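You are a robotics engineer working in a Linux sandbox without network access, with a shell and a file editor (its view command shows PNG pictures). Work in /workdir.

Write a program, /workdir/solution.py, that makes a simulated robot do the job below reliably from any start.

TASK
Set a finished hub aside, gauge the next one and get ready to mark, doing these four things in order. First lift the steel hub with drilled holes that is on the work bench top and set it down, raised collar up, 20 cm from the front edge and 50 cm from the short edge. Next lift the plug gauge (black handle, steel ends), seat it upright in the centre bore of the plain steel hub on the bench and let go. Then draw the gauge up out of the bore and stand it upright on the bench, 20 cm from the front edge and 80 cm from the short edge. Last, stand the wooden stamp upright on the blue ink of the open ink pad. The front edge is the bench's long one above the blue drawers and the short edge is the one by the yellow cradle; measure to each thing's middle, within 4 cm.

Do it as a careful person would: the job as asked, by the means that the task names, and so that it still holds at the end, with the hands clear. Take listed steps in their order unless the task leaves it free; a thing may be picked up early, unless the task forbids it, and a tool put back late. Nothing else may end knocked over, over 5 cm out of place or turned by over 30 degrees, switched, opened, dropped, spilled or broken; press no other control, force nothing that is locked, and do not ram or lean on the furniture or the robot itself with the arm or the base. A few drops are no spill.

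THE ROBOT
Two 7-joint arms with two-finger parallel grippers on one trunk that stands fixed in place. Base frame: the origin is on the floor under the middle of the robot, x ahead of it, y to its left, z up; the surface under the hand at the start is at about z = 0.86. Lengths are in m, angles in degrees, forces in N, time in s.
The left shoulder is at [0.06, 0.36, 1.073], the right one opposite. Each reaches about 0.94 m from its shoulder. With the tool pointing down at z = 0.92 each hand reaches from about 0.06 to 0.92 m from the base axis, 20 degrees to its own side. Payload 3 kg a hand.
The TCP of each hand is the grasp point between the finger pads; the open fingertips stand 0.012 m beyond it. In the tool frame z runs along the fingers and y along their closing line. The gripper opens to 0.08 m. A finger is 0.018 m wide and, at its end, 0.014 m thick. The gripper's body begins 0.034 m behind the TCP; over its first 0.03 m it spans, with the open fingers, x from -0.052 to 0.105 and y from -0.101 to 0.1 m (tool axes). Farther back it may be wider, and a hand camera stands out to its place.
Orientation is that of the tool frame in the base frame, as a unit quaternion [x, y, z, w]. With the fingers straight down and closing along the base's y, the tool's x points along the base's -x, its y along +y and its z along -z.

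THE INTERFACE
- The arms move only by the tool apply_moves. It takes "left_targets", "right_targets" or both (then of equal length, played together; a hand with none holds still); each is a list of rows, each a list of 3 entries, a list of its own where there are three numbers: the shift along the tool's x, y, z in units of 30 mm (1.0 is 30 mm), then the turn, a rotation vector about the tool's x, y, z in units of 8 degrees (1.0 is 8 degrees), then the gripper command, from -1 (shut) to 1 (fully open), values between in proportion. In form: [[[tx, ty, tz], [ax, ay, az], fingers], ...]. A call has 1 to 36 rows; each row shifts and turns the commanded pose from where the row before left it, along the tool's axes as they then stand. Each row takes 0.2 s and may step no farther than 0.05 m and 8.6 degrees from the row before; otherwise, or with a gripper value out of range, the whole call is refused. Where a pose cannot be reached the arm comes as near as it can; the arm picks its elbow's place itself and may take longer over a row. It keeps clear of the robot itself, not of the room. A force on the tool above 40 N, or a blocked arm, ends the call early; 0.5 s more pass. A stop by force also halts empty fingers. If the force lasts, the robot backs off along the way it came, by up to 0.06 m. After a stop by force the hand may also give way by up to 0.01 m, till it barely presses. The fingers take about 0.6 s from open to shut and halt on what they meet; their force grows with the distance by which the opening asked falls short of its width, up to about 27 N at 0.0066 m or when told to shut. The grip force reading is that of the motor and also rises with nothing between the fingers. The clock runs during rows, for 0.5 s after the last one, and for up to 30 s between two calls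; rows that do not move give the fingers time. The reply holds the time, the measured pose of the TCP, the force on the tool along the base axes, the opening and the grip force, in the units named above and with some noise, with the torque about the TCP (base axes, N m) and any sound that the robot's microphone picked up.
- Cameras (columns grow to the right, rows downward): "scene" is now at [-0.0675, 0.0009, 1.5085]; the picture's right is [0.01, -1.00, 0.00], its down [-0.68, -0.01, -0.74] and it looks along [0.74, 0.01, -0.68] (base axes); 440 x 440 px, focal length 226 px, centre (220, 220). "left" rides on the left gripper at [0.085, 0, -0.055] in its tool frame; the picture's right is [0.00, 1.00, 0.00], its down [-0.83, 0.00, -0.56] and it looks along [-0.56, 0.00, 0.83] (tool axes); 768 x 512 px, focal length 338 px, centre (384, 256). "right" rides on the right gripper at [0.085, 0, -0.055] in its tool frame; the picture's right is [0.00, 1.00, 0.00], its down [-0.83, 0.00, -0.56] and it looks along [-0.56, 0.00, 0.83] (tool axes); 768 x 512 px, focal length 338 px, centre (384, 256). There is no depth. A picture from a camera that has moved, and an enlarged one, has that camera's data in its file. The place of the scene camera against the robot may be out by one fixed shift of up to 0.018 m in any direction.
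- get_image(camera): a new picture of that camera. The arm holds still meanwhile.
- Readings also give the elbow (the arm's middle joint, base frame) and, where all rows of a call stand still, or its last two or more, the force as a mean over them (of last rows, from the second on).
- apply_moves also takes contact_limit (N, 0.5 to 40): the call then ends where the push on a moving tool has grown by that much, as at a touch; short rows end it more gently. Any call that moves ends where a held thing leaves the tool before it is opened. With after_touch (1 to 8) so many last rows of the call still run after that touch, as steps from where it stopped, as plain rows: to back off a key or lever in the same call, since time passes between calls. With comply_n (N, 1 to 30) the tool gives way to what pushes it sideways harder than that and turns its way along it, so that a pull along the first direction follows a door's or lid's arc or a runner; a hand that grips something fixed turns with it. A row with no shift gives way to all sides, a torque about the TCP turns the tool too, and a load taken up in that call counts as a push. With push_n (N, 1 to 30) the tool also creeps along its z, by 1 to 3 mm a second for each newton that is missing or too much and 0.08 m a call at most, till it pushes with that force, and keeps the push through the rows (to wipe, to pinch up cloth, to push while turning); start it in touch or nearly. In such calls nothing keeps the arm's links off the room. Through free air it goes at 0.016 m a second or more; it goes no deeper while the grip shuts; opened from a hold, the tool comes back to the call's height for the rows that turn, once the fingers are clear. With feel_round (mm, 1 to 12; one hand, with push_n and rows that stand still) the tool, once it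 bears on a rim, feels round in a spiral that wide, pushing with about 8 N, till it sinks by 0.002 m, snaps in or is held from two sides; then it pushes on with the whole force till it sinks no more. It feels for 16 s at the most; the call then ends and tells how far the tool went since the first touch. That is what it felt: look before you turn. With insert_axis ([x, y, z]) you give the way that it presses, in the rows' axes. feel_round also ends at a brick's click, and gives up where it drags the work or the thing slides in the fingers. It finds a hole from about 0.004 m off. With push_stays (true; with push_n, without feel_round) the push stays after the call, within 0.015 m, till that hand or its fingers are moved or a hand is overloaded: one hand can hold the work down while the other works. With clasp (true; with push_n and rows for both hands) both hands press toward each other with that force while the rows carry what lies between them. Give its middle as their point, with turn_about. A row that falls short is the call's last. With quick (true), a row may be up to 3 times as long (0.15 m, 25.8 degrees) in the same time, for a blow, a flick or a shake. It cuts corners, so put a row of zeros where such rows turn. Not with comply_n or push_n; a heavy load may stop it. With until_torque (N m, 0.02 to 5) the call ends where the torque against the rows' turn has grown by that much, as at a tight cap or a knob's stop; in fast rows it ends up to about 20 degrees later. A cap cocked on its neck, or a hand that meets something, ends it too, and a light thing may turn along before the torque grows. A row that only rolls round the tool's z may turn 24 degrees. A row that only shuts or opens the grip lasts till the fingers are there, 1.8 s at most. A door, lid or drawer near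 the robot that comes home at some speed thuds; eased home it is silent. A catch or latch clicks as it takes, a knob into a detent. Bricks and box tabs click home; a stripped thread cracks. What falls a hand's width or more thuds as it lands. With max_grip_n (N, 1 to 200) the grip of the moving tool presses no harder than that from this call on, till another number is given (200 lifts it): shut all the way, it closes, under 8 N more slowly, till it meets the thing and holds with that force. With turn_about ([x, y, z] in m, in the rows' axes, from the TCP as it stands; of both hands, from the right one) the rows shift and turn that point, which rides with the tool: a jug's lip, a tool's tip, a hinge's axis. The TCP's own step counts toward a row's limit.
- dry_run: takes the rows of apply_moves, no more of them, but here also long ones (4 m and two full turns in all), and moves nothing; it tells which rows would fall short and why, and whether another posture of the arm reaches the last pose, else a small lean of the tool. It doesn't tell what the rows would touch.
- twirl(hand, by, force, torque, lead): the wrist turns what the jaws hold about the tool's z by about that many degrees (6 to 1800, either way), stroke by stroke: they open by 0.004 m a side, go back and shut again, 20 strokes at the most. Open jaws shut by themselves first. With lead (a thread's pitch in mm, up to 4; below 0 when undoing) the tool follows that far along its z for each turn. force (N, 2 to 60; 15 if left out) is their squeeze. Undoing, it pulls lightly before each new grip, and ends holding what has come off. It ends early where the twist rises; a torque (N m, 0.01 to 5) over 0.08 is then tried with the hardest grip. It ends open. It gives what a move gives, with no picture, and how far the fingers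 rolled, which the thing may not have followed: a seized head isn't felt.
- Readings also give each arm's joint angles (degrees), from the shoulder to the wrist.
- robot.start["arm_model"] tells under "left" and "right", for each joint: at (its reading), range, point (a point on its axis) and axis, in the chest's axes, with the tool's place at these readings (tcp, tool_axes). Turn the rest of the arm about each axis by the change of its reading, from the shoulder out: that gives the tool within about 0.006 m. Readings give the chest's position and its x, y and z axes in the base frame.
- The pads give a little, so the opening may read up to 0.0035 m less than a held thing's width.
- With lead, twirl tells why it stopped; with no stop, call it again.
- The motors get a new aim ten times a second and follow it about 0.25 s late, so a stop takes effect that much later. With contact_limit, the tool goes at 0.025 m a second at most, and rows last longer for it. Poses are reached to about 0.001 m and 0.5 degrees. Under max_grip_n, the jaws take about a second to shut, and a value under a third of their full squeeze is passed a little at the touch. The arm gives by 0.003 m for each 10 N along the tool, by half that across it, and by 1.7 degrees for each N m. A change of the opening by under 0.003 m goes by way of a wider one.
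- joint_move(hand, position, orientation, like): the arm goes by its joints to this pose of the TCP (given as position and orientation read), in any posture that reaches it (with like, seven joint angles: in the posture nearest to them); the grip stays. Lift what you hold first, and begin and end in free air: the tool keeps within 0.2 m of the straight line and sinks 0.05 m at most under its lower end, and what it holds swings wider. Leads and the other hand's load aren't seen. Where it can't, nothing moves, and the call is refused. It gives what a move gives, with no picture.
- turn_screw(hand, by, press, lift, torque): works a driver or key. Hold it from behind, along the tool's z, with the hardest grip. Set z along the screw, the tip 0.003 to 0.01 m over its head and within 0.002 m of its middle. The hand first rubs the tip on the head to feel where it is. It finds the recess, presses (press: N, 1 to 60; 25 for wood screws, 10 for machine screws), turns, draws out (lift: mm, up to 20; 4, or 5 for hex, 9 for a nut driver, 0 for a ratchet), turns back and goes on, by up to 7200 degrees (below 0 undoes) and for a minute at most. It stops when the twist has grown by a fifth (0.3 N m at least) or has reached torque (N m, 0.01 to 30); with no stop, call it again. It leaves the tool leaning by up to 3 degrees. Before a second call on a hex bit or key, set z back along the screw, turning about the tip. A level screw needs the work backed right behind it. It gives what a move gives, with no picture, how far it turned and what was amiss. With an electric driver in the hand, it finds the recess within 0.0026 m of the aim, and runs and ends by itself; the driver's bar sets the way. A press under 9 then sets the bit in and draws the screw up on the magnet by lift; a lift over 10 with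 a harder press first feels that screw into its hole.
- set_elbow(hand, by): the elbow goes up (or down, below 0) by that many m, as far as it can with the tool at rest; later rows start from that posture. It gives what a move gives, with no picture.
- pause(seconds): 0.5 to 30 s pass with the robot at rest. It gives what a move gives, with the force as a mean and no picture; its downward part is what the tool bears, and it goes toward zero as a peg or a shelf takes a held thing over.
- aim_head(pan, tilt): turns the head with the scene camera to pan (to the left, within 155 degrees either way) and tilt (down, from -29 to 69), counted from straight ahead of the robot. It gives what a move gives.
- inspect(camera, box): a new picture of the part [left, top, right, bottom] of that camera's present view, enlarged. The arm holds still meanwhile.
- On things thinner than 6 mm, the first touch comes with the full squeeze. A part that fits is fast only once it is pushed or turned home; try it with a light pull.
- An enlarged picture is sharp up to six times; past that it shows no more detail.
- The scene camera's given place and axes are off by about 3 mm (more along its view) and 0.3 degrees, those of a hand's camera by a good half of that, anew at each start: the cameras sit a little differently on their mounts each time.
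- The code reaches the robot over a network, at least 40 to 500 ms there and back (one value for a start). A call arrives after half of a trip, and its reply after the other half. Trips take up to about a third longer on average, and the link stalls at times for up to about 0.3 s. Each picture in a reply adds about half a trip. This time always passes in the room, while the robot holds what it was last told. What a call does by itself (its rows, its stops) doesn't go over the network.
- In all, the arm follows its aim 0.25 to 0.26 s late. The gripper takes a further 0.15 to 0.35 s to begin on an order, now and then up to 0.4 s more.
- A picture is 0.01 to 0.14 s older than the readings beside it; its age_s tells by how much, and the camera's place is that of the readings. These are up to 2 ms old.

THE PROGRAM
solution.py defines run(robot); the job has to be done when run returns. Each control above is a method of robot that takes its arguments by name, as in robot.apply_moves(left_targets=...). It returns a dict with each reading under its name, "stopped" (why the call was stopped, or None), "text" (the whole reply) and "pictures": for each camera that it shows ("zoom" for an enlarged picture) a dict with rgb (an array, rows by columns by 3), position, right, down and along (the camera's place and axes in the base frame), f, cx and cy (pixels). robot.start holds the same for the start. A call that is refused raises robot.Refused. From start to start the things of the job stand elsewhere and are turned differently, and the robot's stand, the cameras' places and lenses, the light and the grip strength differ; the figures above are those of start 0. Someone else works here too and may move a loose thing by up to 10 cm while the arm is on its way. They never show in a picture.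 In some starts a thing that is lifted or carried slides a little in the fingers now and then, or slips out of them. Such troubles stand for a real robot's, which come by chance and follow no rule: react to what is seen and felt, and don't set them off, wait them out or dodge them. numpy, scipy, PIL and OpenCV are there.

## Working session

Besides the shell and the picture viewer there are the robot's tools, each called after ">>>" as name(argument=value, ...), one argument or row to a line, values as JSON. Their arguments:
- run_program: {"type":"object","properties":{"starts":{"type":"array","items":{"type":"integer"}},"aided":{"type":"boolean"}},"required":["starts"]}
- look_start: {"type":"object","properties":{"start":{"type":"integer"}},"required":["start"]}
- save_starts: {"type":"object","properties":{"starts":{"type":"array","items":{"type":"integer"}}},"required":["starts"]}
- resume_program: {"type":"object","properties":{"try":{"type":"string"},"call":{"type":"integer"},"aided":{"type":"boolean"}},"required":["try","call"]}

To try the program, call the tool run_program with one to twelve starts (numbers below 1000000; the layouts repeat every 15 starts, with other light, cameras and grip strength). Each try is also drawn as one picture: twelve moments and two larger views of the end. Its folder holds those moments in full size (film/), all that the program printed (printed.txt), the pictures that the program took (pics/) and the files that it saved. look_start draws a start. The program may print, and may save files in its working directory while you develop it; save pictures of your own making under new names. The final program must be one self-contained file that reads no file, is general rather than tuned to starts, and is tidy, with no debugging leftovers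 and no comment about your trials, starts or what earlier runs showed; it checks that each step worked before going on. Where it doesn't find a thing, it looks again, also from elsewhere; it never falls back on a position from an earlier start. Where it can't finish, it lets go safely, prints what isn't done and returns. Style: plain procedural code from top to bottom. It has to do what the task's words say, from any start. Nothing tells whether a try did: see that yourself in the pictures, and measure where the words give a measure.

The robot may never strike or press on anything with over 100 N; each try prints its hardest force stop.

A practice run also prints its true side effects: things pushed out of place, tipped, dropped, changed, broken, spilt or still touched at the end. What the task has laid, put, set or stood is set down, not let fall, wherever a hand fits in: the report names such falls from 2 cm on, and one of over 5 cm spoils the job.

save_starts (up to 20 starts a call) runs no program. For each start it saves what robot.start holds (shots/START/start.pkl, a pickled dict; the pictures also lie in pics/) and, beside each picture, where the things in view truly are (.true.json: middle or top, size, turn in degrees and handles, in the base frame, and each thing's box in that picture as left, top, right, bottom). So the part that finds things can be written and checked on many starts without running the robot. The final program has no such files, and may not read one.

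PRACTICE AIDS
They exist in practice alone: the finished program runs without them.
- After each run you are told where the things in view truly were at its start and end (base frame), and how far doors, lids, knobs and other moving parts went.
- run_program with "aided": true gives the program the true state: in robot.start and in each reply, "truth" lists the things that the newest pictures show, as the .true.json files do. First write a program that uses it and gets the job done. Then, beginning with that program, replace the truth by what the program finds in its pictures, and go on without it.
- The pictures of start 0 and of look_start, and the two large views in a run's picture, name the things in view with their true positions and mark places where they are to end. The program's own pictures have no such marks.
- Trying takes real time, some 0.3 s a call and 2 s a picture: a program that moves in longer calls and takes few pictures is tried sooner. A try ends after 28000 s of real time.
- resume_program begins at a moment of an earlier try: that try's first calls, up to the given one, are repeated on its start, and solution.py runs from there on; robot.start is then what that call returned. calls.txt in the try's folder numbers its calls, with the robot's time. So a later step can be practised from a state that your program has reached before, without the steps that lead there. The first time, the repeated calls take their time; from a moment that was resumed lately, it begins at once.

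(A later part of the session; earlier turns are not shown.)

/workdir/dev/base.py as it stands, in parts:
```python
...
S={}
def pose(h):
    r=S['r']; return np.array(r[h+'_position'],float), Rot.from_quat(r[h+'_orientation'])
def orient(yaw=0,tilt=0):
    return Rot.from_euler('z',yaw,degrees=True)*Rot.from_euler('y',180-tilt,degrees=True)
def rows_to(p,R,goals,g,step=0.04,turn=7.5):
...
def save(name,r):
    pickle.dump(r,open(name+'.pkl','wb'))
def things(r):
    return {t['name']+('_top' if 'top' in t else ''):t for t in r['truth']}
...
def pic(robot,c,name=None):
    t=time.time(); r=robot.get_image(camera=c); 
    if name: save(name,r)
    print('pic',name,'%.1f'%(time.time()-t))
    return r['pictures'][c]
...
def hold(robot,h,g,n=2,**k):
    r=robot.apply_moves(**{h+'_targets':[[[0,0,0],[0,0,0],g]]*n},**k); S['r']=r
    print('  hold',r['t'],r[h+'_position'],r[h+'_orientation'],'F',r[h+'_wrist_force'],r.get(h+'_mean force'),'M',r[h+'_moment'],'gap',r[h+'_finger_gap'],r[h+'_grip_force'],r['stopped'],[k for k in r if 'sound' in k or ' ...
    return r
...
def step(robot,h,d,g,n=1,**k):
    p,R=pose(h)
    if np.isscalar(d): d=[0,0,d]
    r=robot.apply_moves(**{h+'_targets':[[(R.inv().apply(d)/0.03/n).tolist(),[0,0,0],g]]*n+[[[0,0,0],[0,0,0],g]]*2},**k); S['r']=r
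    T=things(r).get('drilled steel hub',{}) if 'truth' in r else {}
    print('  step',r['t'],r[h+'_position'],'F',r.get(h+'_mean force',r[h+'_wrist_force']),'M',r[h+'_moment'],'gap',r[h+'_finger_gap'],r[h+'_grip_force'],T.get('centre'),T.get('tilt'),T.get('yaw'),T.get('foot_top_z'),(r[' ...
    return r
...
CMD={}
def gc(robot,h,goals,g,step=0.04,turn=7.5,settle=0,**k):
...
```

```bash
cd /workdir/runs/008_start0; cut -c1-260 printed.txt | head -18;  python3 -c "
from PIL import Image
import pickle
def im(n):
    r=pickle.load(open(n+'.pkl','rb')); p=list(r['pictures'].values())[0]; return Image.fromarray(p['rgb']).rotate(180 if 'scene' not in r['pictures'] else 0)
W=Image.new('RGB',(1536,1024))
for i,n in enumerate(['d0','d1','d90','d91']):
    I=im(n); I.thumbnail((768,512)); W.paste(I,(768*(i%2),512*(i//2)))
W.save('/workdir/dev/v2.png')
"
```

```text
  gc 17.6 [0.8085, 0.3321, 0.9316] err [ 0.5 -0.9 -2.4] [-0.2 -0.   0.1] F [0.05, -0.24, -0.12] M [0.02, -0.05, 0.04] gap 0.0801 0.0 [0.75, 0.333, 0.877] 0 [0.86, 0.894] [13.6, 46.1, -16.9, 71.8, 13.5, 63.9, 85.8] 
  gc 18.8 [0.8077, 0.3319, 0.9111] err [-0.3 -1.1 -2.9] [-0.2 -0.   0.1] F [0.17, 0.12, -0.51] M [0.01, 0.01, 0.02] gap 0.0801 0.0 [0.75, 0.333, 0.877] 0 [0.86, 0.894] [13.6, 47.3, -16.6, 72.9, 13.8, 61.8, 85.6] 
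pic d0 1.4
  gc 21.4 [0.8081, 0.3328, 0.8729] err [ 0.1 -0.2 -1.1] [-0.2 -0.   0.1] F [0.5, 0.9, 1.1] M [-0.02, -0.01, 0.01] gap 0.0801 0.1 [0.75, 0.333, 0.877] 0 [0.86, 0.894] [13.2, 50.4, -15.9, 73.3, 14.5, 58.3, 85.2] 
  hold 23.1 [0.8082, 0.3328, 0.8724] [0.708, -0.706, 0.001, 0.001] F [2.0, -0.7, 1.1] [0.12, -0.21, 0.25] M [0.2, 0.74, 0.13] gap 0.0715 27.0 None []
  hold 24.2 [0.8082, 0.3328, 0.8724] [0.709, -0.705, 0.001, 0.001] F [1.5, -0.2, 0.6] [-0.07, 0.11, 0.44] M [0.16, 0.83, 0.14] gap 0.0714 26.6 None []
pic d1 1.4
left hand would fall short: row 13, 14, 15 (row 13: joint 2, 5 at its end (1 is at the shoulder); short by 0.007 m and 3.0 degrees; no clear posture reaches the last pose from here; it does with the tool turned by [0.0, -15.0, 0.0] degrees about the base axes)
  gc 26.0 [0.8081, 0.3327, 0.8725] err [ 0.7 -0.3 -8.3] [0.2 1.7 0.3] F [5.23, -1.18, -9.88] M [0.03, 0.69, 0.27] gap 0.0714 26.9 [0.75, 0.333, 0.877] 0 [0.86, 0.894] [13.4, 50.1, -16.1, 73.8, 14.4, 57.7, 85.5] 
  gc 27.4 [0.8057, 0.3326, 0.8773] err [ -1.   -0.4 -10.3] [0.3 1.2 0.3] F [3.7, -0.17, -14.19] M [0.04, 0.38, 0.08] gap 0.0715 27.0 [0.747, 0.333, 0.88] 2 [0.859, 0.9] [14.3, 47.6, -16.4, 78.2, 14.4, 53.4, 85.2] 
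  gc 29.0 [0.804, 0.3326, 0.8858] err [-1.2 -0.4 -9.6] [-0.   1.   0.3] F [-3.14, -0.27, -15.05] M [0.17, 0.49, 0.07] gap 0.0715 27.0 [0.746, 0.333, 0.885] 5 [0.858, 0.911] [14.9, 44.9, -16.4, 82.6, 14.9, 48.4, 84.6] 
  gc 30.6 [0.803, 0.3326, 0.8948] err [-0.3 -0.4 -8.4] [-0.   0.4  0.3] F [-2.71, -1.12, -17.47] M [-0.06, 0.19, 0.23] gap 0.0714 27.0 [0.744, 0.333, 0.89] 8 [0.856, 0.924] [15.6, 42.3, -16.6, 87.0, 15.2, 43.3, 84.1] 
pic d10 1.3
  gc 32.7 [0.7992, 0.3331, 0.9123] err [ 0.   0.1 -3.6] [-0.3  0.1  0.1] F [-2.27, -0.78, -19.51] M [-0.05, -0.15, 0.12] gap 0.0712 26.5 [0.742, 0.333, 0.9] 15 [0.852, 0.948] [16.4, 38.1, -16.6, 93.4, 15.9, 35.6, 82.9] 
  gc 34.5 [0.7941, 0.3329, 0.9255] err [ 0.1 -0.1 -2.6] [ 0.1 -0.2  0.1] F [-2.49, 0.14, -19.64] M [0.16, -0.15, -0.05] gap 0.0712 26.7 [0.738, 0.333, 0.908] 20 [0.85, 0.966] [17.5, 34.8, -16.7, 99.1, 16.3, 27.8, 82.3] 
  gc 36.9 [0.7809, 0.3332, 0.9488] err [ 0.3  0.2 -2.3] [-0.3 -0.1  0.1] F [-1.2, -0.99, -20.78] M [-0.07, -0.25, 0.15] gap 0.0712 26.9 [0.729, 0.333, 0.922] 30 [0.845, 0.998] [17.6, 29.2, -15.1, 109.0, 18.7, 13.2, 79.4] 
  gc 40.1 [0.7643, 0.3334, 0.9696] err [ 0.9  0.4 -1.8] [-0.2 -0.1  0.2] F [-0.61, -0.35, -21.95] M [-0.02, -0.46, 0.07] gap 0.0712 26.2 [0.718, 0.334, 0.933] 40 [0.841, 1.026] [13.6, 24.9, -8.7, 117.4, 22.3, -2.1, 74.7] 
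pic d40 1.7
```

View /workdir/dev/v2.png

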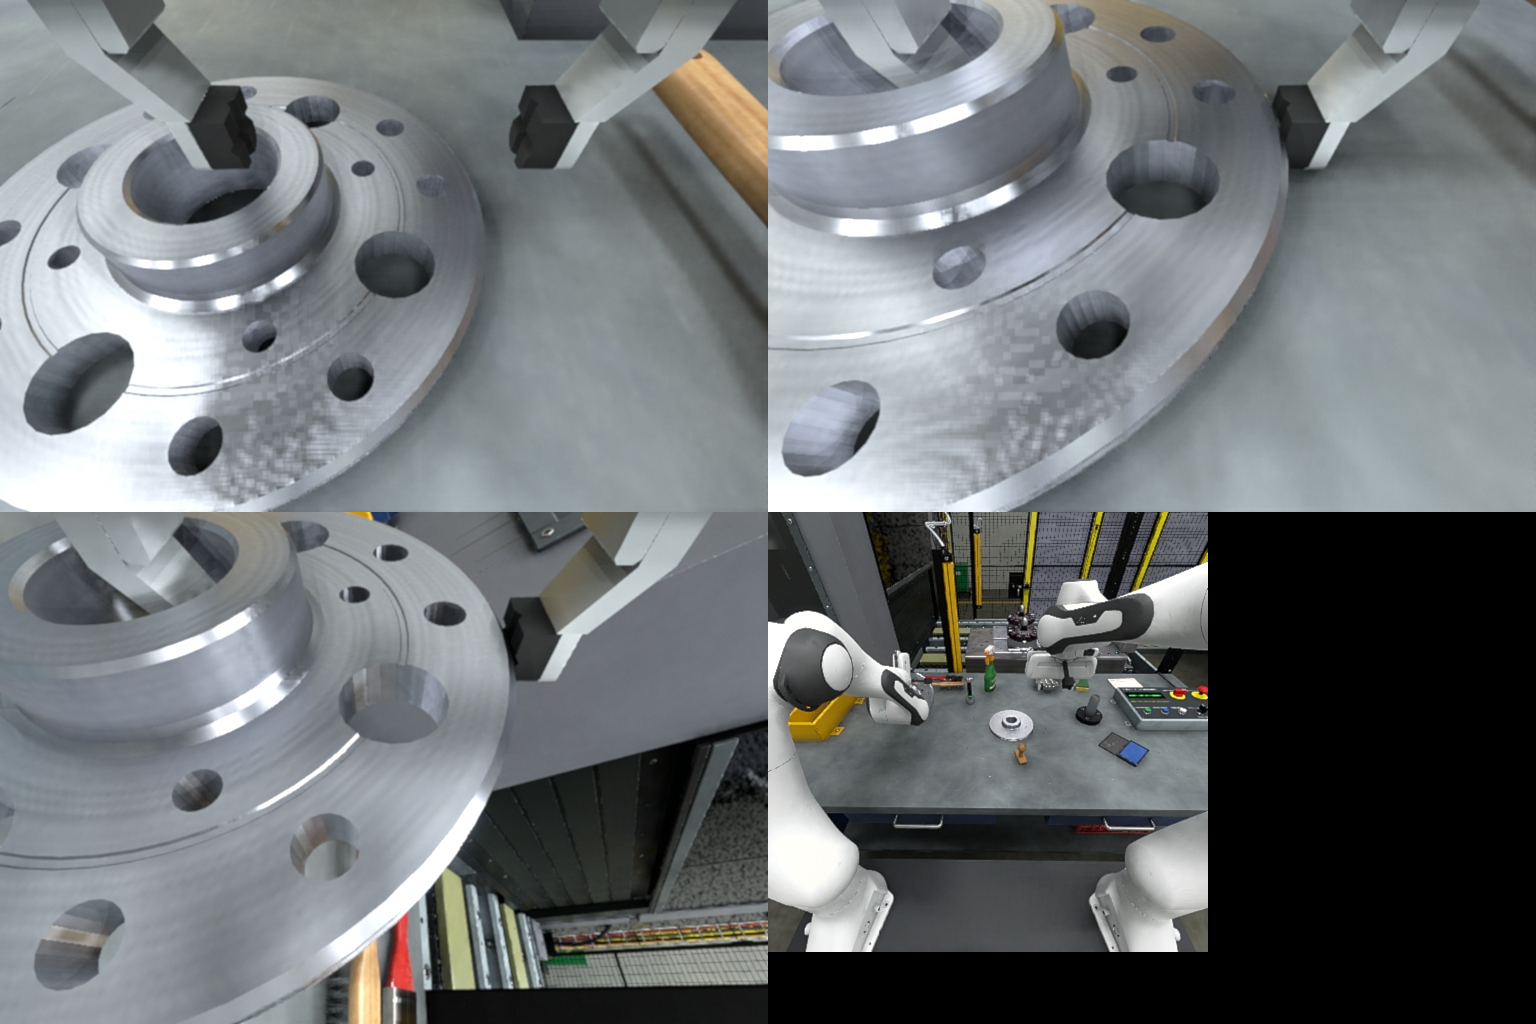

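```bash
cd /workdir; sed -i "s/T=things(r).get('drilled steel hub',{}) if/T=things(r).get(S.get('watch','drilled steel hub'),{}) if/" dev/base.py; cat dev/base.py > solution.py; cat >> solution.py <<'E'
def run(robot):
    S['r']=robot.start; S['watch']='bore plug gauge'
    up=np.array([0,0,1.])
    gc(robot,'left',[((0.5,0.2,1.13),orient(0,0))],1)
    gc(robot,'right',[((0.5,-0.2,1.25),orient(90,50))],1); pic(robot,'right','e0')
    gc(robot,'left',[((0.5,0.2,1.13),orient(90,0))],1); pic(robot,'right','e1')
    gc(robot,'right',[((0.4,-0.55,1.25),orient(0,0))],1)
    h='left'
    Q=orient(0,20)
    gc(robot,h,[((0.8,0.102,1.08),Q)],1,settle=1)
    gc(robot,h,[((0.824,0.102,1.03),Q),((0.824,0.102,0.991),Q)],1,step=0.01,settle=1)
    hold(robot,h,-1,1); hold(robot,h,-1,1)
    Q2=orient(-30,20); c=np.array([0.653,-0.084,0.991])
    gc(robot,h,[((0.824,0.102,1.05),Q),(c+0.06*up,Q2)],-1,step=0.02,settle=1)
    for off in [(0,0),(1,0),(0,1.5),(-2,0),(0,-2.5),(3,0),(0,4),(-5,0)]:
        print('=== off',off)
        q=c+np.array([*off,0])*0.001
        gc(robot,h,[(q+0.045*up,Q2)],-1,step=0.005,settle=2)
        r=gc(robot,h,[(q-0.004*up,Q2)],-1,step=0.003,contact_limit=10)
        print(things(robot.get_image(camera=h)).get('plain steel hub'))
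        p,R=CMD[h]
        gc(robot,h,[((p[0],p[1],1.04),Q2)],-1,step=0.005,settle=1)
E
```

```text
(no output)
```

>>> run_program(
  starts=[0],
  aided=true,
)

```text
start 0: the program ran to its end; ended at 79 s after 43 calls; force stops 0; side effects: none; picture: runs/009_start0/film.png
truly, at the start (base frame, m): drilled steel hub middle [0.75, 0.333, 0.877], turned 69.0 degrees; work bench top [0.69, -0.25, 0.86], turned -90.0 degrees; bore plug gauge middle [0.824, 0.102, 0.93], turned 59.0 degrees; hub bore top [0.653, -0.084, 0.86], turned 131.0 degrees; rubber stamp middle [0.468, -0.107, 0.899], turned 14.0 degrees; ink pad top [0.493, -0.527, 0.874], turned -48.0 degrees; plain steel hub middle [0.653, -0.084, 0.877], turned 171.0 degrees; ink pad middle [0.52, -0.503, 0.868], turned -48.0 degrees; left bench drawer middle [0.441, 0.25, 0.731], slid to 0.0 (shut 0.0, open 0.34); small spray bottle trigger middle [0.911, 0.02, 1.04], turned to -0.0 degrees (shut 0.0, open 20.0)
truly, at the end (base frame, m): drilled steel hub middle [0.75, 0.333, 0.877], turned 69.0 degrees; work bench top [0.69, -0.25, 0.86], turned -90.0 degrees; bore plug gauge middle [0.652, -0.083, 0.93], turned 27.0 degrees; hub bore top [0.652, -0.083, 0.86], turned 131.0 degrees; rubber stamp middle [0.468, -0.107, 0.899], turned 14.0 degrees; ink pad top [0.493, -0.527, 0.874], turned -48.0 degrees; plain steel hub middle [0.652, -0.083, 0.877], turned 171.0 degrees; small spray bottle trigger middle [0.911, 0.02, 1.04], turned to -0.0 degrees (shut 0.0, open 20.0); small spray bottle middle [0.94, 0.01, 0.972], turned -20.0 degrees; ink pad middle [0.52, -0.503, 0.868], turned -48.0 degrees; bolt middle [0.98, -0.26, 0.883], turned -2.0 degrees; bolt middle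 [0.98, -0.29, 0.883], turned 0.0 degrees; steel parts dish middle [0.98, -0.29, 0.881], turned -90.0 degrees; feeder index button middle [0.675, -0.645, 0.93], slid to -0.0 (shut 0.0, open 0.004); bolt middle [0.98, -0.32, 0.883], turned 2.0 degrees
truly, parts that move: left bench drawer slides from 0 (shut) to 340 (open) mm: 0 at the start, 0 to 0 on the way, 0 at the end; small spray bottle trigger turns from 0 (shut) to 20 (open) degrees: -0 at the start, -0 to -0 on the way, -0 at the end; feeder index button slides from 0 (shut) to 4 (open) mm: -0 at the start, -0 to -0 on the way, -0 at the end
[0.86, 1.0] [9.6, 30.8, 32.9, 91.9, -26.3, 44.0, 22.1] 
  gc 63.7 [0.6568, -0.0835, 1.0144] err [ 0.8  0.5 27.4] [-0.3 -0.2  0.1] F [1.2, 0.2, 0.0] M [0.03, 0.01, 0.0] gap 0.0001 21.2 [0.652, -0.083, 0.93] 0 [0.86, 1.0] [10.3, 32.0, 31.6, 93.2, -27.5, 41.0, 23.2] stopped in row 11 (left hand): the force on the tool changed by as much as was asked; the commanded 
{'name': 'plain steel hub', 'centre': [0.652, -0.083, 0.877], 'size': [0.19, 0.19, 0.034], 'yaw': 171.0, 'tilt': 0, 'foot_top_z': [0.86, 0.894]}
  gc 65.9 [0.6564, -0.0839, 1.0407] err [-0.4 -0.4  0.7] [0.2 0.4 0. ] F [-0.6, -0.8, 0.6] M [0.02, 0.02, -0.01] gap 0.0001 22.0 [0.652, -0.083, 0.93] 0 [0.86, 1.0] [10.1, 30.6, 32.5, 91.2, -25.8, 44.9, 21.8] 
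=== off (0, 4)
  gc 67.3 [0.6535, -0.0803, 1.0371] err [ 0.5 -0.3  1.1] [0.2 0.4 0. ] F [-0.03, -0.02, 0.37] M [-0.02, 0.02, 0.01] gap 0.0001 20.6 [0.652, -0.083, 0.93] 0 [0.86, 1.0] [9.7, 30.0, 32.5, 92.7, -25.7, 44.0, 21.8] 
  gc 70.2 [0.6527, -0.0798, 1.0145] err [-0.3  0.2 27.5] [0.2 0.4 0. ] F [0.1, 0.3, 0.9] M [0.04, -0.02, 0.01] gap 0.0001 20.9 [0.652, -0.083, 0.93] 0 [0.86, 1.0] [10.3, 31.1, 31.4, 94.1, -26.8, 41.5, 22.8] stopped in row 11 (left hand): the force on the tool changed by as much as was asked; the commanded 
{'name': 'plain steel hub', 'centre': [0.652, -0.083, 0.877], 'size': [0.19, 0.19, 0.034], 'yaw': 171.0, 'tilt': 0, 'foot_top_z': [0.86, 0.894]}
  gc 72.5 [0.6526, -0.0805, 1.0399] err [-0.1 -0.7 -0.1] [0.2 0.4 0. ] F [-0.4, 0.1, 0.1] M [0.01, 0.03, -0.02] gap 0.0001 20.2 [0.652, -0.083, 0.93] 0 [0.86, 1.0] [9.9, 29.6, 32.3, 92.7, -25.2, 44.2, 21.6] 
=== off (-5, 0)
  gc 73.9 [0.6478, -0.0841, 1.0365] err [-0.2 -0.1  0.5] [0.2 0.4 0. ] F [-0.34, -0.29, 0.06] M [-0.03, -0.01, 0.02] gap 0.0001 21.4 [0.652, -0.083, 0.93] 0 [0.86, 1.0] [10.4, 29.4, 32.1, 93.4, -25.5, 43.6, 22.4] 
  gc 76.8 [0.6487, -0.0852, 1.0148] err [ 0.7 -1.2 27.8] [0.2 0.2 0. ] F [-0.7, -0.4, 1.0] M [0.05, -0.01, 0.03] gap 0.0001 20.9 [0.652, -0.083, 0.93] 0 [0.86, 1.0] [11.2, 30.9, 30.9, 94.3, -26.7, 41.1, 23.3] stopped in row 11 (left hand): the force on the tool changed by as much as was asked; the commanded 
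{'name': 'plain steel hub', 'centre': [0.652, -0.083, 0.877], 'size': [0.19, 0.19, 0.034], 'yaw': 171.0, 'tilt': 0, 'foot_top_z': [0.86, 0.894]}
  gc 79.0 [0.6464, -0.0848, 1.0396] err [-2.3  0.4 -0.4] [0.2 0.2 0. ] F [0.8, -0.6, 0.0] M [0.0, 0.02, 0.01] gap 0.0001 21.0 [0.652, -0.083, 0.93] 0 [0.86, 1.0] [10.6, 28.9, 31.9, 93.6, -25.1, 43.5, 22.2]
```

```bash
cd /workdir/runs/009_start0; sed -E 's/\[[-0-9.]+(, [-0-9.]+){6}\]//' printed.txt | cut -c1-250 | head -36;  python3 -c "
from PIL import Image
import pickle
def im(n):
    r=pickle.load(open(n+'.pkl','rb')); p=list(r['pictures'].values())[0]; return Image.fromarray(p['rgb']).rotate(180 if 'scene' not in r['pictures'] else 0)
W=Image.new('RGB',(1536,512))
for i,n in enumerate(['e0','e1']):
    I=im(n); I.thumbnail((768,512)); W.paste(I,(768*(i%2),512*(i//2)))
W.save('/workdir/dev/v2.png')
"
```

```text
  gc 1.0 [0.4987, 0.2002, 1.1289] err [-1.3  0.2 -1.1] [0.1 0.  0. ] F [0.2, 0.6, 0.6] M [0.02, -0.02, -0.02] gap 0.0801 0.0 [0.824, 0.102, 0.93] 0 [0.86, 1.0]  
  gc 4.4 [0.5, -0.1993, 1.2506] err [0.  0.7 0.6] [-0.1 -0.2  0.1] F [-0.6, -0.2, 0.6] M [-0.05, 0.04, -0.01] gap 0.0798 0.0 [0.824, 0.102, 0.93] 0 [0.86, 1.0]  
pic e0 1.5
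  gc 7.7 [0.4997, 0.2001, 1.1298] err [-0.3  0.1 -0.2] [0.1 0.1 0. ] F [0.3, 0.5, 0.9] M [0.0, 0.01, -0.02] gap 0.0801 0.1 [0.824, 0.102, 0.93] 0 [0.86, 1.0]  
pic e1 1.5
  gc 11.3 [0.3996, -0.5504, 1.2511] err [-0.4 -0.4  1.1] [ 0.2 -0.1 -0.1] F [-0.3, -0.5, 0.7] M [0.0, 0.0, -0.03] gap 0.0798 0.0 [0.824, 0.102, 0.93] 0 [0.86, 1.0]  
  gc 14.8 [0.7997, 0.1011, 1.079] err [-0.3 -0.9 -1. ] [ 0.   0.1 -0.2] F [0.2, 0.2, 0.4] M [-0.01, -0.01, -0.01] gap 0.0801 0.0 [0.824, 0.102, 0.93] 0 [0.86, 1.0]  
  gc 17.6 [0.8245, 0.1017, 0.9905] err [ 0.5 -0.3 -0.5] [ 0.  -0.  -0.1] F [0.4, 0.1, 0.2] M [-0.01, 0.0, -0.03] gap 0.0801 0.0 [0.824, 0.102, 0.93] 0 [0.86, 1.0]  
  hold 19.4 [0.8245, 0.1016, 0.9901] [0.0, 0.985, -0.002, 0.174] F [-0.2, 1.1, -0.8] [-0.15, 0.47, 0.2] M [-0.05, 0.0, 0.0] gap 0.046 26.8 None []
  hold 20.2 [0.8245, 0.1016, 0.9901] [0.0, 0.985, -0.002, 0.174] F [-0.6, 1.2, 0.4] [-0.67, 0.84, 0.19] M [-0.03, 0.02, -0.01] gap 0.046 26.5 None []
  gc 24.3 [0.6523, -0.0844, 1.0508] err [-0.7 -0.4 -0.2] [-0.  -0.   0.1] F [-0.6, -0.2, -7.7] M [-0.02, 0.0, 0.02] gap 0.046 27.5 [0.652, -0.084, 0.991] 0 [0.92, 1.061]  
=== off (0, 0)
  gc 25.9 [0.6525, -0.0841, 1.0359] err [-0.5 -0.1 -0.1] [-0.  -0.   0.1] F [0.32, -0.36, -7.72] M [-0.05, 0.01, 0.02] gap 0.046 26.9 [0.652, -0.084, 0.976] 0 [0.906, 1.046]  
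  gc 29.9 [0.6533, -0.0841, 0.99] err [ 0.3 -0.1  3. ] [-0.3 -0.1  0.2] F [0.7, -3.4, 1.8] M [-0.09, 0.03, 0.02] gap 0.046 27.4 [0.653, -0.084, 0.93] 0 [0.86, 1.0]  
{'name': 'plain steel hub', 'centre': [0.653, -0.084, 0.877], 'size': [0.19, 0.19, 0.034], 'yaw': 171.0, 'tilt': 0, 'foot_top_z': [0.86, 0.894]}
  gc 33.1 [0.6526, -0.0827, 1.0384] err [-0.4  1.3 -1.6] [0.1 0.1 0.1] F [0.2, 0.4, -8.4] M [0.01, 0.01, 0.0] gap 0.046 26.9 [0.653, -0.083, 0.978] 1 [0.908, 1.049]  
=== off (1, 0)
  gc 34.4 [0.6532, -0.0831, 1.0346] err [-0.8  0.9 -1.4] [-0.  -0.   0.1] F [0.04, 0.57, -7.91] M [0.03, 0.0, 0.0] gap 0.046 27.2 [0.654, -0.083, 0.974] 1 [0.904, 1.045]  
  gc 36.5 [0.6531, -0.0833, 1.024] err [-0.9  0.7 37. ] [ 0.2 -0.2  0.1] F [0.7, 0.2, -4.7] M [0.02, 0.01, -0.01] gap 0.046 26.7 [0.654, -0.084, 0.964] 1 [0.893, 1.034]  stopped in row 7 (left hand): the force on the tool changed by as much as was as
{'name': 'plain steel hub', 'centre': [0.652, -0.083, 0.877], 'size': [0.19, 0.19, 0.034], 'yaw': 171.0, 'tilt': 0, 'foot_top_z': [0.86, 0.894]}
  gc 38.4 [0.6528, -0.0831, 1.0394] err [-0.3  0.2 -0.6] [-0.2 -0.1 -0.3] F [0.1, 0.2, -8.5] M [-0.02, -0.01, -0.01] gap 0.046 26.5 [0.653, -0.084, 0.979] 1 [0.909, 1.05]  
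=== off (0, 1.5)
  gc 39.6 [0.6523, -0.0825, 1.0358] err [-0.7  0.  -0.2] [-0.2 -0.1 -0.3] F [-0.06, -0.23, -7.88] M [-0.01, -0.01, -0.01] gap 0.046 27.0 [0.653, -0.083, 0.975] 1 [0.905, 1.046]  
  gc 43.6 [0.6525, -0.0834, 0.9903] err [-0.5 -0.9  3.3] [-0.1 -0.3 -0.4] F [1.5, -1.3, 1.1] M [0.05, -0.08, -0.02] gap 0.046 27.3 [0.652, -0.083, 0.93] 0 [0.86, 1.0]  
{'name': 'plain steel hub', 'centre': [0.652, -0.083, 0.877], 'size': [0.19, 0.19, 0.034], 'yaw': 171.0, 'tilt': 0, 'foot_top_z': [0.86, 0.894]}
  gc 46.9 [0.6533, -0.0824, 1.0398] err [ 0.3  0.1 -0.2] [-0.1  0.1 -0.4] F [-1.0, -0.2, -7.2] M [-0.02, 0.01, 0.0] gap 0.046 27.1 [0.653, -0.083, 0.979] 0 [0.909, 1.05]  
=== off (-2, 0)
  gc 48.1 [0.6512, -0.0844, 1.0354] err [ 0.2 -0.4 -0.6] [-0.1  0.1 -0.4] F [-0.31, -0.16, -8.16] M [0.04, 0.0, 0.02] gap 0.046 26.2 [0.651, -0.085, 0.975] 0 [0.905, 1.045]  
  gc 50.7 [0.6502, -0.0838, 1.0145] err [-0.8  0.2 27.5] [-0.3 -0.3 -0.3] F [-0.2, 0.2, 0.7] M [-0.02, 0.0, -0.01] gap 0.0001 20.9 [0.652, -0.083, 0.93] 0 [0.86, 1.0]  stopped in row 10 (left hand): the held thing left the tool; the commanded pose is
{'name': 'plain steel hub', 'centre': [0.652, -0.083, 0.877], 'size': [0.19, 0.19, 0.034], 'yaw': 171.0, 'tilt': 0, 'foot_top_z': [0.86, 0.894]}
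  gc 52.9 [0.6507, -0.0842, 1.0395] err [ 0.5 -0.4 -0.5] [ 0.1 -0.1 -0. ] F [0.1, 0.2, -0.7] M [-0.02, 0.0, 0.03] gap 0.0001 21.1 [0.652, -0.083, 0.93] 0 [0.86, 1.0]  
=== off (0, -2.5)
  gc 54.3 [0.6537, -0.0865, 1.0357] err [ 0.7  0.  -0.3] [ 0.1 -0.1 -0. ] F [-0.07, -0.26, -0.16] M [0.02, -0.02, 0.0] gap 0.0001 20.9 [0.652, -0.083, 0.93] 0 [0.86, 1.0]  
  gc 57.2 [0.6529, -0.0869, 1.0146] err [-0.1 -0.4 27.6] [-0.1 -0.3 -0. ] F [-0.7, -0.1, 0.5] M [0.01, 0.02, 0.02] gap 0.0001 21.5 [0.652, -0.083, 0.93] 0 [0.86, 1.0]  stopped in row 11 (left hand): the force on the tool changed by as much as was ask
{'name': 'plain steel hub', 'centre': [0.652, -0.083, 0.877], 'size': [0.19, 0.19, 0.034], 'yaw': 171.0, 'tilt': 0, 'foot_top_z': [0.86, 0.894]}
  gc 59.4 [0.6529, -0.0866, 1.0403] err [0.  0.3 0.3] [-0.1  0.1  0.1] F [-0.8, 0.5, 0.5] M [0.01, -0.02, 0.0] gap 0.0001 20.7 [0.652, -0.083, 0.93] 0 [0.86, 1.0]  
```

View /workdir/dev/v2.png

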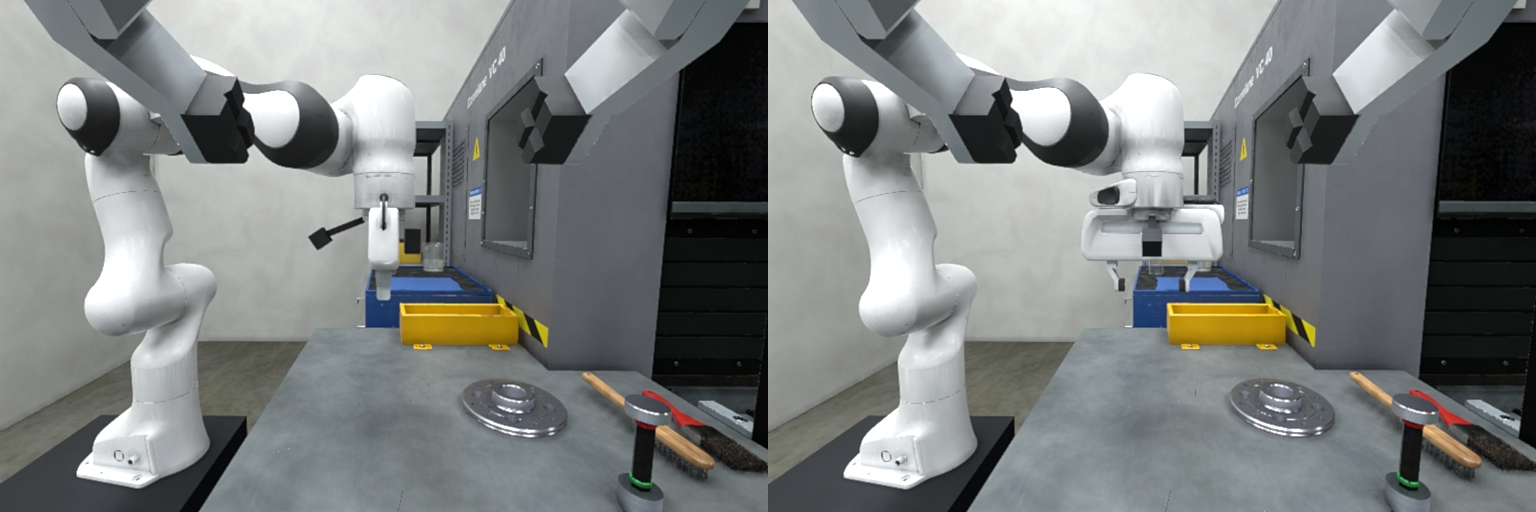

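```bash
cd /workdir; cat dev/base.py > solution.py; cat >> solution.py <<'E'
def both(robot,gl,gr):
    a=rows_to(*pose('left'),[gl],1); b=rows_to(*pose('right'),[gr],1)
    n=max(len(a),len(b))+1; z=[[0,0,0],[0,0,0],1]
    r=robot.apply_moves(left_targets=a+[z]*(n-len(a)),right_targets=b+[z]*(n-len(b))); S['r']=r
    print(r['left_position'],r['right_position'],r['left_joint angles'],r['right_joint angles'],r['stopped'])
def run(robot):
    S['r']=robot.start
    out=[]; T=things(robot.start)
    for gl,gr in [(((0.38,0.56,1.25),orient(0,-12)),((0.38,-0.25,1.25),orient(0,-12))),
                  (((0.45,0.36,1.27),orient(0,22)),((0.45,-0.22,1.27),orient(0,22))),
                  (((0.45,0.27,1.27),orient(0,22)),((0.45,-0.31,1.27),orient(0,22))),
                  (((0.50,0.27,1.34),orient(0,22)),((0.50,-0.31,1.34),orient(0,22)))]:
        both(robot,gl,gr)
        for h in ('left','right'):
            r=robot.get_image(camera=h); out.append((h,r['pictures'][h],S['r'][h+'_position'],S['r'][h+'_orientation'])); T.update(things(r))
    r=robot.get_image(camera='scene'); T.update(things(r))
    save('survey',dict(views=out,truth=T,scene=r['pictures']['scene']))
    print('ok')
E
```

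```text
(no output)
```

>>> run_program(
  starts=[0,1,2,3,4,5,6,7],
  aided=true,
)

```text
start 0: the program ran to its end; ended at 10 s after 13 calls; force stops 0; side effects: none; picture: runs/010_start0/film.png
truly, at the start (base frame, m): drilled steel hub middle [0.75, 0.333, 0.877], turned 69.0 degrees; work bench top [0.69, -0.25, 0.86], turned -90.0 degrees; bore plug gauge middle [0.824, 0.102, 0.93], turned 59.0 degrees; hub bore top [0.653, -0.084, 0.86], turned 131.0 degrees; rubber stamp middle [0.468, -0.107, 0.899], turned 14.0 degrees; ink pad top [0.493, -0.527, 0.874], turned -48.0 degrees; plain steel hub middle [0.653, -0.084, 0.877], turned 171.0 degrees; ink pad middle [0.52, -0.503, 0.868], turned -48.0 degrees; left bench drawer middle [0.441, 0.25, 0.731], slid to 0.0 (shut 0.0, open 0.34); small spray bottle trigger middle [0.911, 0.02, 1.04], turned to -0.0 degrees (shut 0.0, open 20.0)
truly, at the end (base frame, m): drilled steel hub middle [0.75, 0.333, 0.877], turned 69.0 degrees; work bench top [0.69, -0.25, 0.86], turned -90.0 degrees; bore plug gauge middle [0.824, 0.102, 0.93], turned 59.0 degrees; hub bore top [0.653, -0.084, 0.86], turned 131.0 degrees; rubber stamp middle [0.468, -0.107, 0.899], turned 14.0 degrees; ink pad top [0.493, -0.527, 0.874], turned -48.0 degrees
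truly, parts that move: left bench drawer slides from 0 (shut) to 340 (open) mm: 0 at the start, 0 to 0 on the way, 0 at the end; small spray bottle trigger turns from 0 (shut) to 20 (open) degrees: -0 at the start, -0 to -0 on the way, -0 at the end
[0.3792, 0.5588, 1.2515] [0.381, -0.2507, 1.2492] [-6.8, -26.4, -16.4, 115.8, -11.6, 100.6, -22.1] [11.8, -30.7, 3.4, 120.6, 4.8, 101.7, 15.1] None
[0.4504, 0.3594, 1.2689] [0.4486, -0.2184, 1.2721] [-0.4, -43.0, 0.4, 135.2, 0.2, 65.9, -0.2] [10.6, -38.6, 9.2, 131.3, -1.4, 66.0, 19.3] None
[0.451, 0.2706, 1.2683] [0.4499, -0.3097, 1.2688] [2.0, -41.5, 9.2, 133.8, 2.8, 65.6, 9.5] [8.4, -42.5, 0.1, 134.9, -3.2, 65.7, 9.3] None
[0.5001, 0.2695, 1.34] [0.4996, -0.3101, 1.3406] [0.4, -30.2, 9.3, 115.2, 0.9, 73.0, 9.3] [8.1, -30.9, -0.4, 116.1, -3.0, 73.3, 8.0] None
ok

start 1: the program ran to its end; ended at 10 s after 13 calls; force stops 0; side effects: none; picture: runs/010_start1/film.png
truly, at the start (base frame, m): drilled steel hub middle [0.736, 0.253, 0.877], turned -172.0 degrees; work bench top [0.79, -0.3, 0.86], turned -90.0 degrees; bore plug gauge middle [0.786, 0.044, 0.93], turned -93.0 degrees; hub bore top [0.753, -0.224, 0.86], turned 64.0 degrees; rubber stamp middle [0.555, -0.226, 0.899], turned 116.0 degrees; ink pad top [0.496, -0.422, 0.874], turned -21.0 degrees; ink pad middle [0.509, -0.388, 0.868], turned -21.0 degrees; plain steel hub middle [0.753, -0.224, 0.877], turned 104.0 degrees; left bench drawer middle [0.541, 0.2, 0.731], slid to 0.0 (shut 0.0, open 0.34)
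truly, at the end (base frame, m): drilled steel hub middle [0.736, 0.253, 0.877], turned -172.0 degrees; work bench top [0.79, -0.3, 0.86], turned -90.0 degrees; bore plug gauge middle [0.786, 0.044, 0.93], turned -93.0 degrees; hub bore top [0.753, -0.224, 0.86], turned 64.0 degrees; rubber stamp middle [0.555, -0.226, 0.899], turned 116.0 degrees; ink pad top [0.496, -0.422, 0.874], turned -21.0 degrees
truly, parts that move: left bench drawer slides from 0 (shut) to 340 (open) mm: 0 at the start, 0 to 0 on the way, 0 at the end
[0.3787, 0.5623, 1.2501] [0.3807, -0.2524, 1.2514] [-10.0, -26.0, -14.4, 116.0, -11.0, 100.1, -23.4] [8.1, -31.0, 5.8, 120.4, 5.9, 102.1, 13.6] None
[0.4501, 0.3553, 1.2663] [0.4465, -0.2181, 1.2696] [-2.6, -43.1, 2.3, 135.5, 2.3, 65.8, -1.2] [7.4, -39.1, 11.7, 131.6, 0.6, 66.2, 17.4] None
[0.4497, 0.2714, 1.2724] [0.4512, -0.3097, 1.27] [-0.6, -41.8, 10.9, 133.2, 4.1, 66.5, 8.0] [5.2, -42.4, 2.4, 134.8, -1.1, 65.5, 7.8] None
[0.4996, 0.2718, 1.3415] [0.5009, -0.309, 1.3388] [-2.2, -30.4, 10.9, 115.1, 2.4, 73.3, 7.9] [4.8, -30.9, 2.0, 116.5, -1.4, 72.5, 6.7] None
ok

start 2: the program ran to its end; ended at 10 s after 13 calls; force stops 0; side effects: none; picture: runs/010_start2/film.png
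truly, at the start (base frame, m): drilled steel hub middle [0.657, 0.223, 0.877], turned 36.0 degrees; work bench top [0.64, -0.25, 0.86], turned -90.0 degrees; bore plug gauge middle [0.888, -0.098, 0.93], turned -170.0 degrees; hub bore top [0.653, -0.14, 0.86], turned 16.0 degrees; rubber stamp middle [0.338, -0.24, 0.899], turned -26.0 degrees; ink pad top [0.356, -0.374, 0.874], turned -121.0 degrees; small spray bottle trigger middle [0.861, 0.02, 1.04], turned to -0.0 degrees (shut 0.0, open 20.0); plain steel hub middle [0.653, -0.14, 0.877], turned 56.0 degrees; ink pad middle [0.387, -0.392, 0.868], turned -121.0 degrees; small spray bottle middle [0.89, 0.01, 0.972], turned -20.0 degrees; wire brush middle [0.89, 0.27, 0.88], turned -87.0 degrees
truly, at the end (base frame, m): drilled steel hub middle [0.657, 0.223, 0.877], turned 36.0 degrees; work bench top [0.64, -0.25, 0.86], turned -90.0 degrees; bore plug gauge middle [0.888, -0.098, 0.93], turned -170.0 degrees; hub bore top [0.653, -0.14, 0.86], turned 16.0 degrees; rubber stamp middle [0.338, -0.24, 0.899], turned -26.0 degrees; ink pad top [0.356, -0.374, 0.874], turned -121.0 degrees
truly, parts that move: small spray bottle trigger turns from 0 (shut) to 20 (open) degrees: -0 at the start, -0 to -0 on the way, -0 at the end
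[0.3804, 0.5583, 1.2513] [0.3805, -0.2483, 1.2465] [-2.1, -26.9, -19.9, 115.5, -12.7, 101.2, -20.2] [7.1, -31.1, 7.0, 121.2, 6.5, 101.3, 13.5] None
[0.4494, 0.3613, 1.2714] [0.4491, -0.2216, 1.2731] [4.6, -43.2, -3.2, 134.9, -3.4, 66.4, 2.5] [6.2, -38.9, 11.9, 130.9, 1.3, 66.6, 16.3] None
[0.4521, 0.2713, 1.2689] [0.4481, -0.3085, 1.2686] [6.8, -40.9, 5.7, 133.6, -0.6, 65.6, 12.1] [4.3, -43.0, 3.3, 135.3, -0.6, 65.6, 7.4] None
[0.4991, 0.2681, 1.3381] [0.5009, -0.31, 1.3409] [5.9, -30.1, 5.5, 115.8, -1.2, 72.6, 11.4] [3.5, -31.0, 2.9, 116.3, -1.1, 72.7, 6.5] None
ok

start 3: the program ran to its end; ended at 11 s after 13 calls; force stops 0; side effects: none; picture: runs/010_start3/film.png
truly, at the start (base frame, m): drilled steel hub middle [0.848, 0.31, 0.877], turned 163.0 degrees; work bench top [0.79, -0.25, 0.86], turned -90.0 degrees; bore plug gauge middle [0.63, 0.1, 0.93], turned 108.0 degrees; hub bore top [0.798, -0.013, 0.86], turned -37.0 degrees; rubber stamp middle [0.418, -0.103, 0.899], turned 98.0 degrees; ink pad top [0.658, -0.375, 0.874], turned 112.0 degrees; ink pad middle [0.625, -0.389, 0.868], turned 112.0 degrees; plain steel hub middle [0.798, -0.013, 0.877], turned 3.0 degrees; left bench drawer middle [0.541, 0.25, 0.731], slid to 0.0 (shut 0.0, open 0.34); right bench drawer middle [0.541, -0.47, 0.731], slid to 0.0 (shut 0.0, open 0.34)
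truly, at the end (base frame, m): drilled steel hub middle [0.848, 0.31, 0.877], turned 163.0 degrees; work bench top [0.79, -0.25, 0.86], turned -90.0 degrees; bore plug gauge middle [0.63, 0.1, 0.93], turned 108.0 degrees; hub bore top [0.798, -0.013, 0.86], turned -37.0 degrees; rubber stamp middle [0.418, -0.103, 0.899], turned 98.0 degrees; ink pad top [0.658, -0.375, 0.874], turned 112.0 degrees
truly, parts that move: left bench drawer slides from 0 (shut) to 340 (open) mm: 0 at the start, 0 to 0 on the way, 0 at the end; right bench drawer slides from 0 (shut) to 340 (open) mm: 0 at the start, 0 to 0 on the way, 0 at the end
[0.3805, 0.5593, 1.2498] [0.3799, -0.2495, 1.2505] [-7.4, -26.1, -15.9, 115.9, -11.6, 100.4, -22.1] [11.7, -31.0, 3.7, 120.6, 4.9, 101.7, 15.4] None
[0.45, 0.3608, 1.2717] [0.4489, -0.2197, 1.2694] [-1.0, -43.0, 0.6, 134.8, 0.7, 66.3, -0.4] [10.6, -38.6, 8.9, 131.6, -1.1, 65.8, 18.8] None
[0.4489, 0.27, 1.2693] [0.4504, -0.311, 1.2704] [1.5, -41.9, 9.6, 133.9, 3.1, 65.9, 9.0] [8.4, -42.3, 0.0, 134.5, -3.1, 66.1, 8.9] None
[0.4999, 0.2696, 1.3406] [0.5004, -0.3094, 1.3401] [0.0, -30.2, 9.4, 115.2, 1.6, 73.0, 8.7] [7.7, -30.9, 0.1, 116.3, -3.4, 72.9, 8.4] None
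ok

start 4: the program ran to its end; ended at 9 s after 13 calls; force stops 0; side effects: none; picture: runs/010_start4/film.png
truly, at the start (base frame, m): drilled steel hub middle [0.715, 0.107, 0.877], turned -144.0 degrees; work bench top [0.69, -0.3, 0.86], turned -90.0 degrees; bore plug gauge middle [0.529, 0.099, 0.93], turned 7.0 degrees; hub bore top [0.7, -0.247, 0.86], turned -126.0 degrees; rubber stamp middle [0.421, -0.172, 0.899], turned 111.0 degrees; ink pad top [0.599, -0.42, 0.874], turned 156.0 degrees; ink pad middle [0.584, -0.453, 0.868], turned 156.0 degrees; plain steel hub middle [0.7, -0.247, 0.877], turned -86.0 degrees
truly, at the end (base frame, m): drilled steel hub middle [0.715, 0.107, 0.877], turned -144.0 degrees; work bench top [0.69, -0.3, 0.86], turned -90.0 degrees; bore plug gauge middle [0.529, 0.099, 0.93], turned 7.0 degrees; hub bore top [0.7, -0.247, 0.86], turned -126.0 degrees; rubber stamp middle [0.421, -0.172, 0.899], turned 111.0 degrees; ink pad top [0.599, -0.42, 0.874], turned 156.0 degrees
[0.3793, 0.5583, 1.2484] [0.3785, -0.249, 1.2503] [0.3, -27.4, -21.7, 116.0, -13.5, 101.2, -19.3] [6.2, -31.4, 7.5, 120.8, 6.8, 102.0, 13.1] None
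[0.4498, 0.3613, 1.2696] [0.4519, -0.2209, 1.2718] [7.1, -43.3, -4.9, 135.1, -5.1, 66.2, 3.7] [5.3, -38.6, 12.6, 130.8, 1.6, 66.1, 16.0] None
[0.4471, 0.2703, 1.2715] [0.4469, -0.3111, 1.2686] [9.4, -41.5, 4.1, 133.8, -2.1, 66.2, 13.4] [3.6, -43.4, 3.4, 135.6, 0.1, 65.5, 6.6] None
[0.5032, 0.2688, 1.3399] [0.5026, -0.3102, 1.3364] [8.4, -29.3, 3.6, 115.0, -2.5, 72.7, 12.1] [2.8, -30.8, 3.2, 116.6, -0.4, 72.3, 6.2] None
ok

start 5: the program ran to its end; ended at 11 s after 13 calls; force stops 0; side effects: none; picture: runs/010_start5/film.png
truly, at the start (base frame, m): drilled steel hub middle [0.626, 0.317, 0.877], turned 86.0 degrees; work bench top [0.74, -0.25, 0.86], turned -90.0 degrees; bore plug gauge middle [0.65, 0.035, 0.93], turned 14.0 degrees; hub bore top [0.716, -0.12, 0.86], turned 59.0 degrees; rubber stamp middle [0.526, -0.118, 0.899], turned -122.0 degrees; ink pad top [0.396, -0.155, 0.874], turned 17.0 degrees; ink pad middle [0.385, -0.12, 0.868], turned 17.0 degrees; plain steel hub middle [0.716, -0.12, 0.877], turned 99.0 degrees; left bench drawer middle [0.491, 0.25, 0.731], slid to 0.0 (shut 0.0, open 0.34)
truly, at the end (base frame, m): drilled steel hub middle [0.626, 0.317, 0.877], turned 86.0 degrees; work bench top [0.74, -0.25, 0.86], turned -90.0 degrees; bore plug gauge middle [0.65, 0.035, 0.93], turned 14.0 degrees; hub bore top [0.716, -0.12, 0.86], turned 59.0 degrees; rubber stamp middle [0.526, -0.118, 0.899], turned -122.0 degrees; ink pad top [0.396, -0.155, 0.874], turned 17.0 degrees
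truly, parts that move: left bench drawer slides from 0 (shut) to 340 (open) mm: 0 at the start, 0 to 0 on the way, 0 at the end
[0.3789, 0.5595, 1.2505] [0.3789, -0.2524, 1.2491] [-7.8, -26.1, -15.8, 115.8, -11.2, 100.7, -22.5] [15.1, -31.0, 1.0, 120.9, 3.6, 101.7, 16.2] None
[0.4512, 0.3633, 1.2693] [0.4493, -0.2183, 1.2706] [-1.4, -42.7, 0.7, 134.8, 0.4, 66.2, -0.8] [13.6, -38.1, 7.0, 131.2, -3.2, 66.1, 21.0] None
[0.45, 0.2685, 1.2714] [0.4522, -0.3095, 1.2725] [1.3, -41.8, 9.8, 133.6, 3.3, 65.7, 9.0] [11.4, -42.2, -1.9, 134.3, -5.1, 65.9, 10.8] None
[0.4997, 0.2725, 1.3369] [0.5007, -0.3107, 1.3386] [-0.4, -30.7, 9.5, 116.3, 1.7, 72.1, 8.8] [11.0, -31.0, -2.4, 116.5, -4.9, 72.8, 9.4] None
ok

start 6: the program ran to its end; ended at 13 s after 13 calls; force stops 0; side effects: none; picture: runs/010_start6/film.png
truly, at the start (base frame, m): drilled steel hub middle [0.727, 0.317, 0.877], turned 166.0 degrees; work bench top [0.79, -0.2, 0.86], turned -90.0 degrees; bore plug gauge middle [0.657, 0.076, 0.93], turned 14.0 degrees; hub bore top [0.814, -0.182, 0.86], turned 46.0 degrees; rubber stamp middle [0.441, -0.065, 0.899], turned -88.0 degrees; ink pad top [0.518, -0.4, 0.874], turned 89.0 degrees; ink pad middle [0.482, -0.399, 0.868], turned 89.0 degrees; plain steel hub middle [0.814, -0.182, 0.877], turned 86.0 degrees; left bench drawer middle [0.541, 0.3, 0.731], slid to 0.0 (shut 0.0, open 0.34); small spray bottle trigger middle [1.011, 0.07, 1.04], turned to -0.0 degrees (shut 0.0, open 20.0)
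truly, at the end (base frame, m): drilled steel hub middle [0.727, 0.317, 0.877], turned 166.0 degrees; work bench top [0.79, -0.2, 0.86], turned -90.0 degrees; bore plug gauge middle [0.657, 0.076, 0.93], turned 14.0 degrees; hub bore top [0.814, -0.182, 0.86], turned 46.0 degrees; rubber stamp middle [0.441, -0.065, 0.899], turned -88.0 degrees; ink pad top [0.518, -0.4, 0.874], turned 89.0 degrees
truly, parts that move: left bench drawer slides from 0 (shut) to 340 (open) mm: 0 at the start, 0 to 0 on the way, 0 at the end; small spray bottle trigger turns from 0 (shut) to 20 (open) degrees: -0 at the start, -0 to -0 on the way, -0 at the end
[0.3796, 0.5607, 1.2502] [0.3795, -0.2492, 1.2495] [-8.0, -26.1, -15.7, 115.9, -11.5, 100.3, -22.3] [8.3, -31.1, 6.1, 120.8, 6.0, 101.8, 13.8] None
[0.4501, 0.3595, 1.2706] [0.4503, -0.2208, 1.2701] [-1.2, -43.0, 0.7, 134.9, 1.2, 66.3, -0.9] [7.2, -38.8, 11.3, 131.3, 0.6, 65.9, 17.3] None
[0.4502, 0.2696, 1.2704] [0.45, -0.3106, 1.2703] [1.1, -41.8, 9.9, 133.8, 3.4, 65.5, 8.9] [5.3, -42.5, 2.2, 134.6, -1.1, 66.0, 7.4] None
[0.5003, 0.2707, 1.3385] [0.4997, -0.3096, 1.339] [-0.6, -30.3, 9.8, 115.4, 1.5, 72.9, 8.6] [4.8, -31.1, 2.0, 116.5, -1.3, 72.7, 6.7] None
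ok

start 7: the program ran to its end; ended at 10 s after 13 calls; force stops 0; side effects: none; picture: runs/010_start7/film.png
truly, at the start (base frame, m): drilled steel hub middle [0.764, 0.398, 0.877], turned 94.0 degrees; work bench top [0.69, -0.3, 0.86], turned -90.0 degrees; bore plug gauge middle [0.535, 0.12, 0.93], turned 132.0 degrees; hub bore top [0.706, -0.068, 0.86], turned -8.0 degrees; rubber stamp middle [0.617, -0.243, 0.899], turned 88.0 degrees; ink pad top [0.475, -0.362, 0.874], turned 35.0 degrees; ink pad middle [0.454, -0.332, 0.868], turned 35.0 degrees; plain steel hub middle [0.706, -0.068, 0.877], turned 32.0 degrees; small spray bottle trigger middle [0.911, -0.03, 1.04], turned to -0.0 degrees (shut 0.0, open 20.0); small spray bottle middle [0.94, -0.04, 0.972], turned -20.0 degrees
truly, at the end (base frame, m): drilled steel hub middle [0.764, 0.398, 0.877], turned 94.0 degrees; work bench top [0.69, -0.3, 0.86], turned -90.0 degrees; bore plug gauge middle [0.535, 0.12, 0.93], turned 132.0 degrees; hub bore top [0.706, -0.068, 0.86], turned -8.0 degrees; rubber stamp middle [0.617, -0.243, 0.899], turned 88.0 degrees; ink pad top [0.475, -0.362, 0.874], turned 35.0 degrees
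truly, parts that move: small spray bottle trigger turns from 0 (shut) to 20 (open) degrees: -0 at the start, -0 to -0 on the way, -0 at the end
[0.3794, 0.56, 1.2506] [0.3808, -0.2496, 1.2494] [-4.5, -26.6, -18.2, 115.8, -12.4, 100.8, -21.3] [8.8, -30.9, 5.7, 120.6, 5.9, 101.8, 14.0] None
[0.4486, 0.3602, 1.2697] [0.4493, -0.2212, 1.2705] [1.6, -43.4, -1.1, 135.4, -1.0, 66.0, 0.7] [7.7, -38.8, 10.9, 131.4, 0.2, 66.1, 17.2] None
[0.4525, 0.2687, 1.2687] [0.45, -0.3099, 1.2692] [3.8, -41.0, 8.2, 133.5, 1.3, 65.5, 10.7] [5.7, -42.4, 2.0, 134.7, -1.3, 66.0, 8.0] None
[0.5001, 0.2708, 1.3402] [0.4999, -0.3089, 1.3407] [2.5, -30.1, 7.7, 115.3, 0.1, 72.9, 9.9] [5.3, -31.2, 1.7, 116.6, -1.7, 72.4, 6.8] None
ok
```

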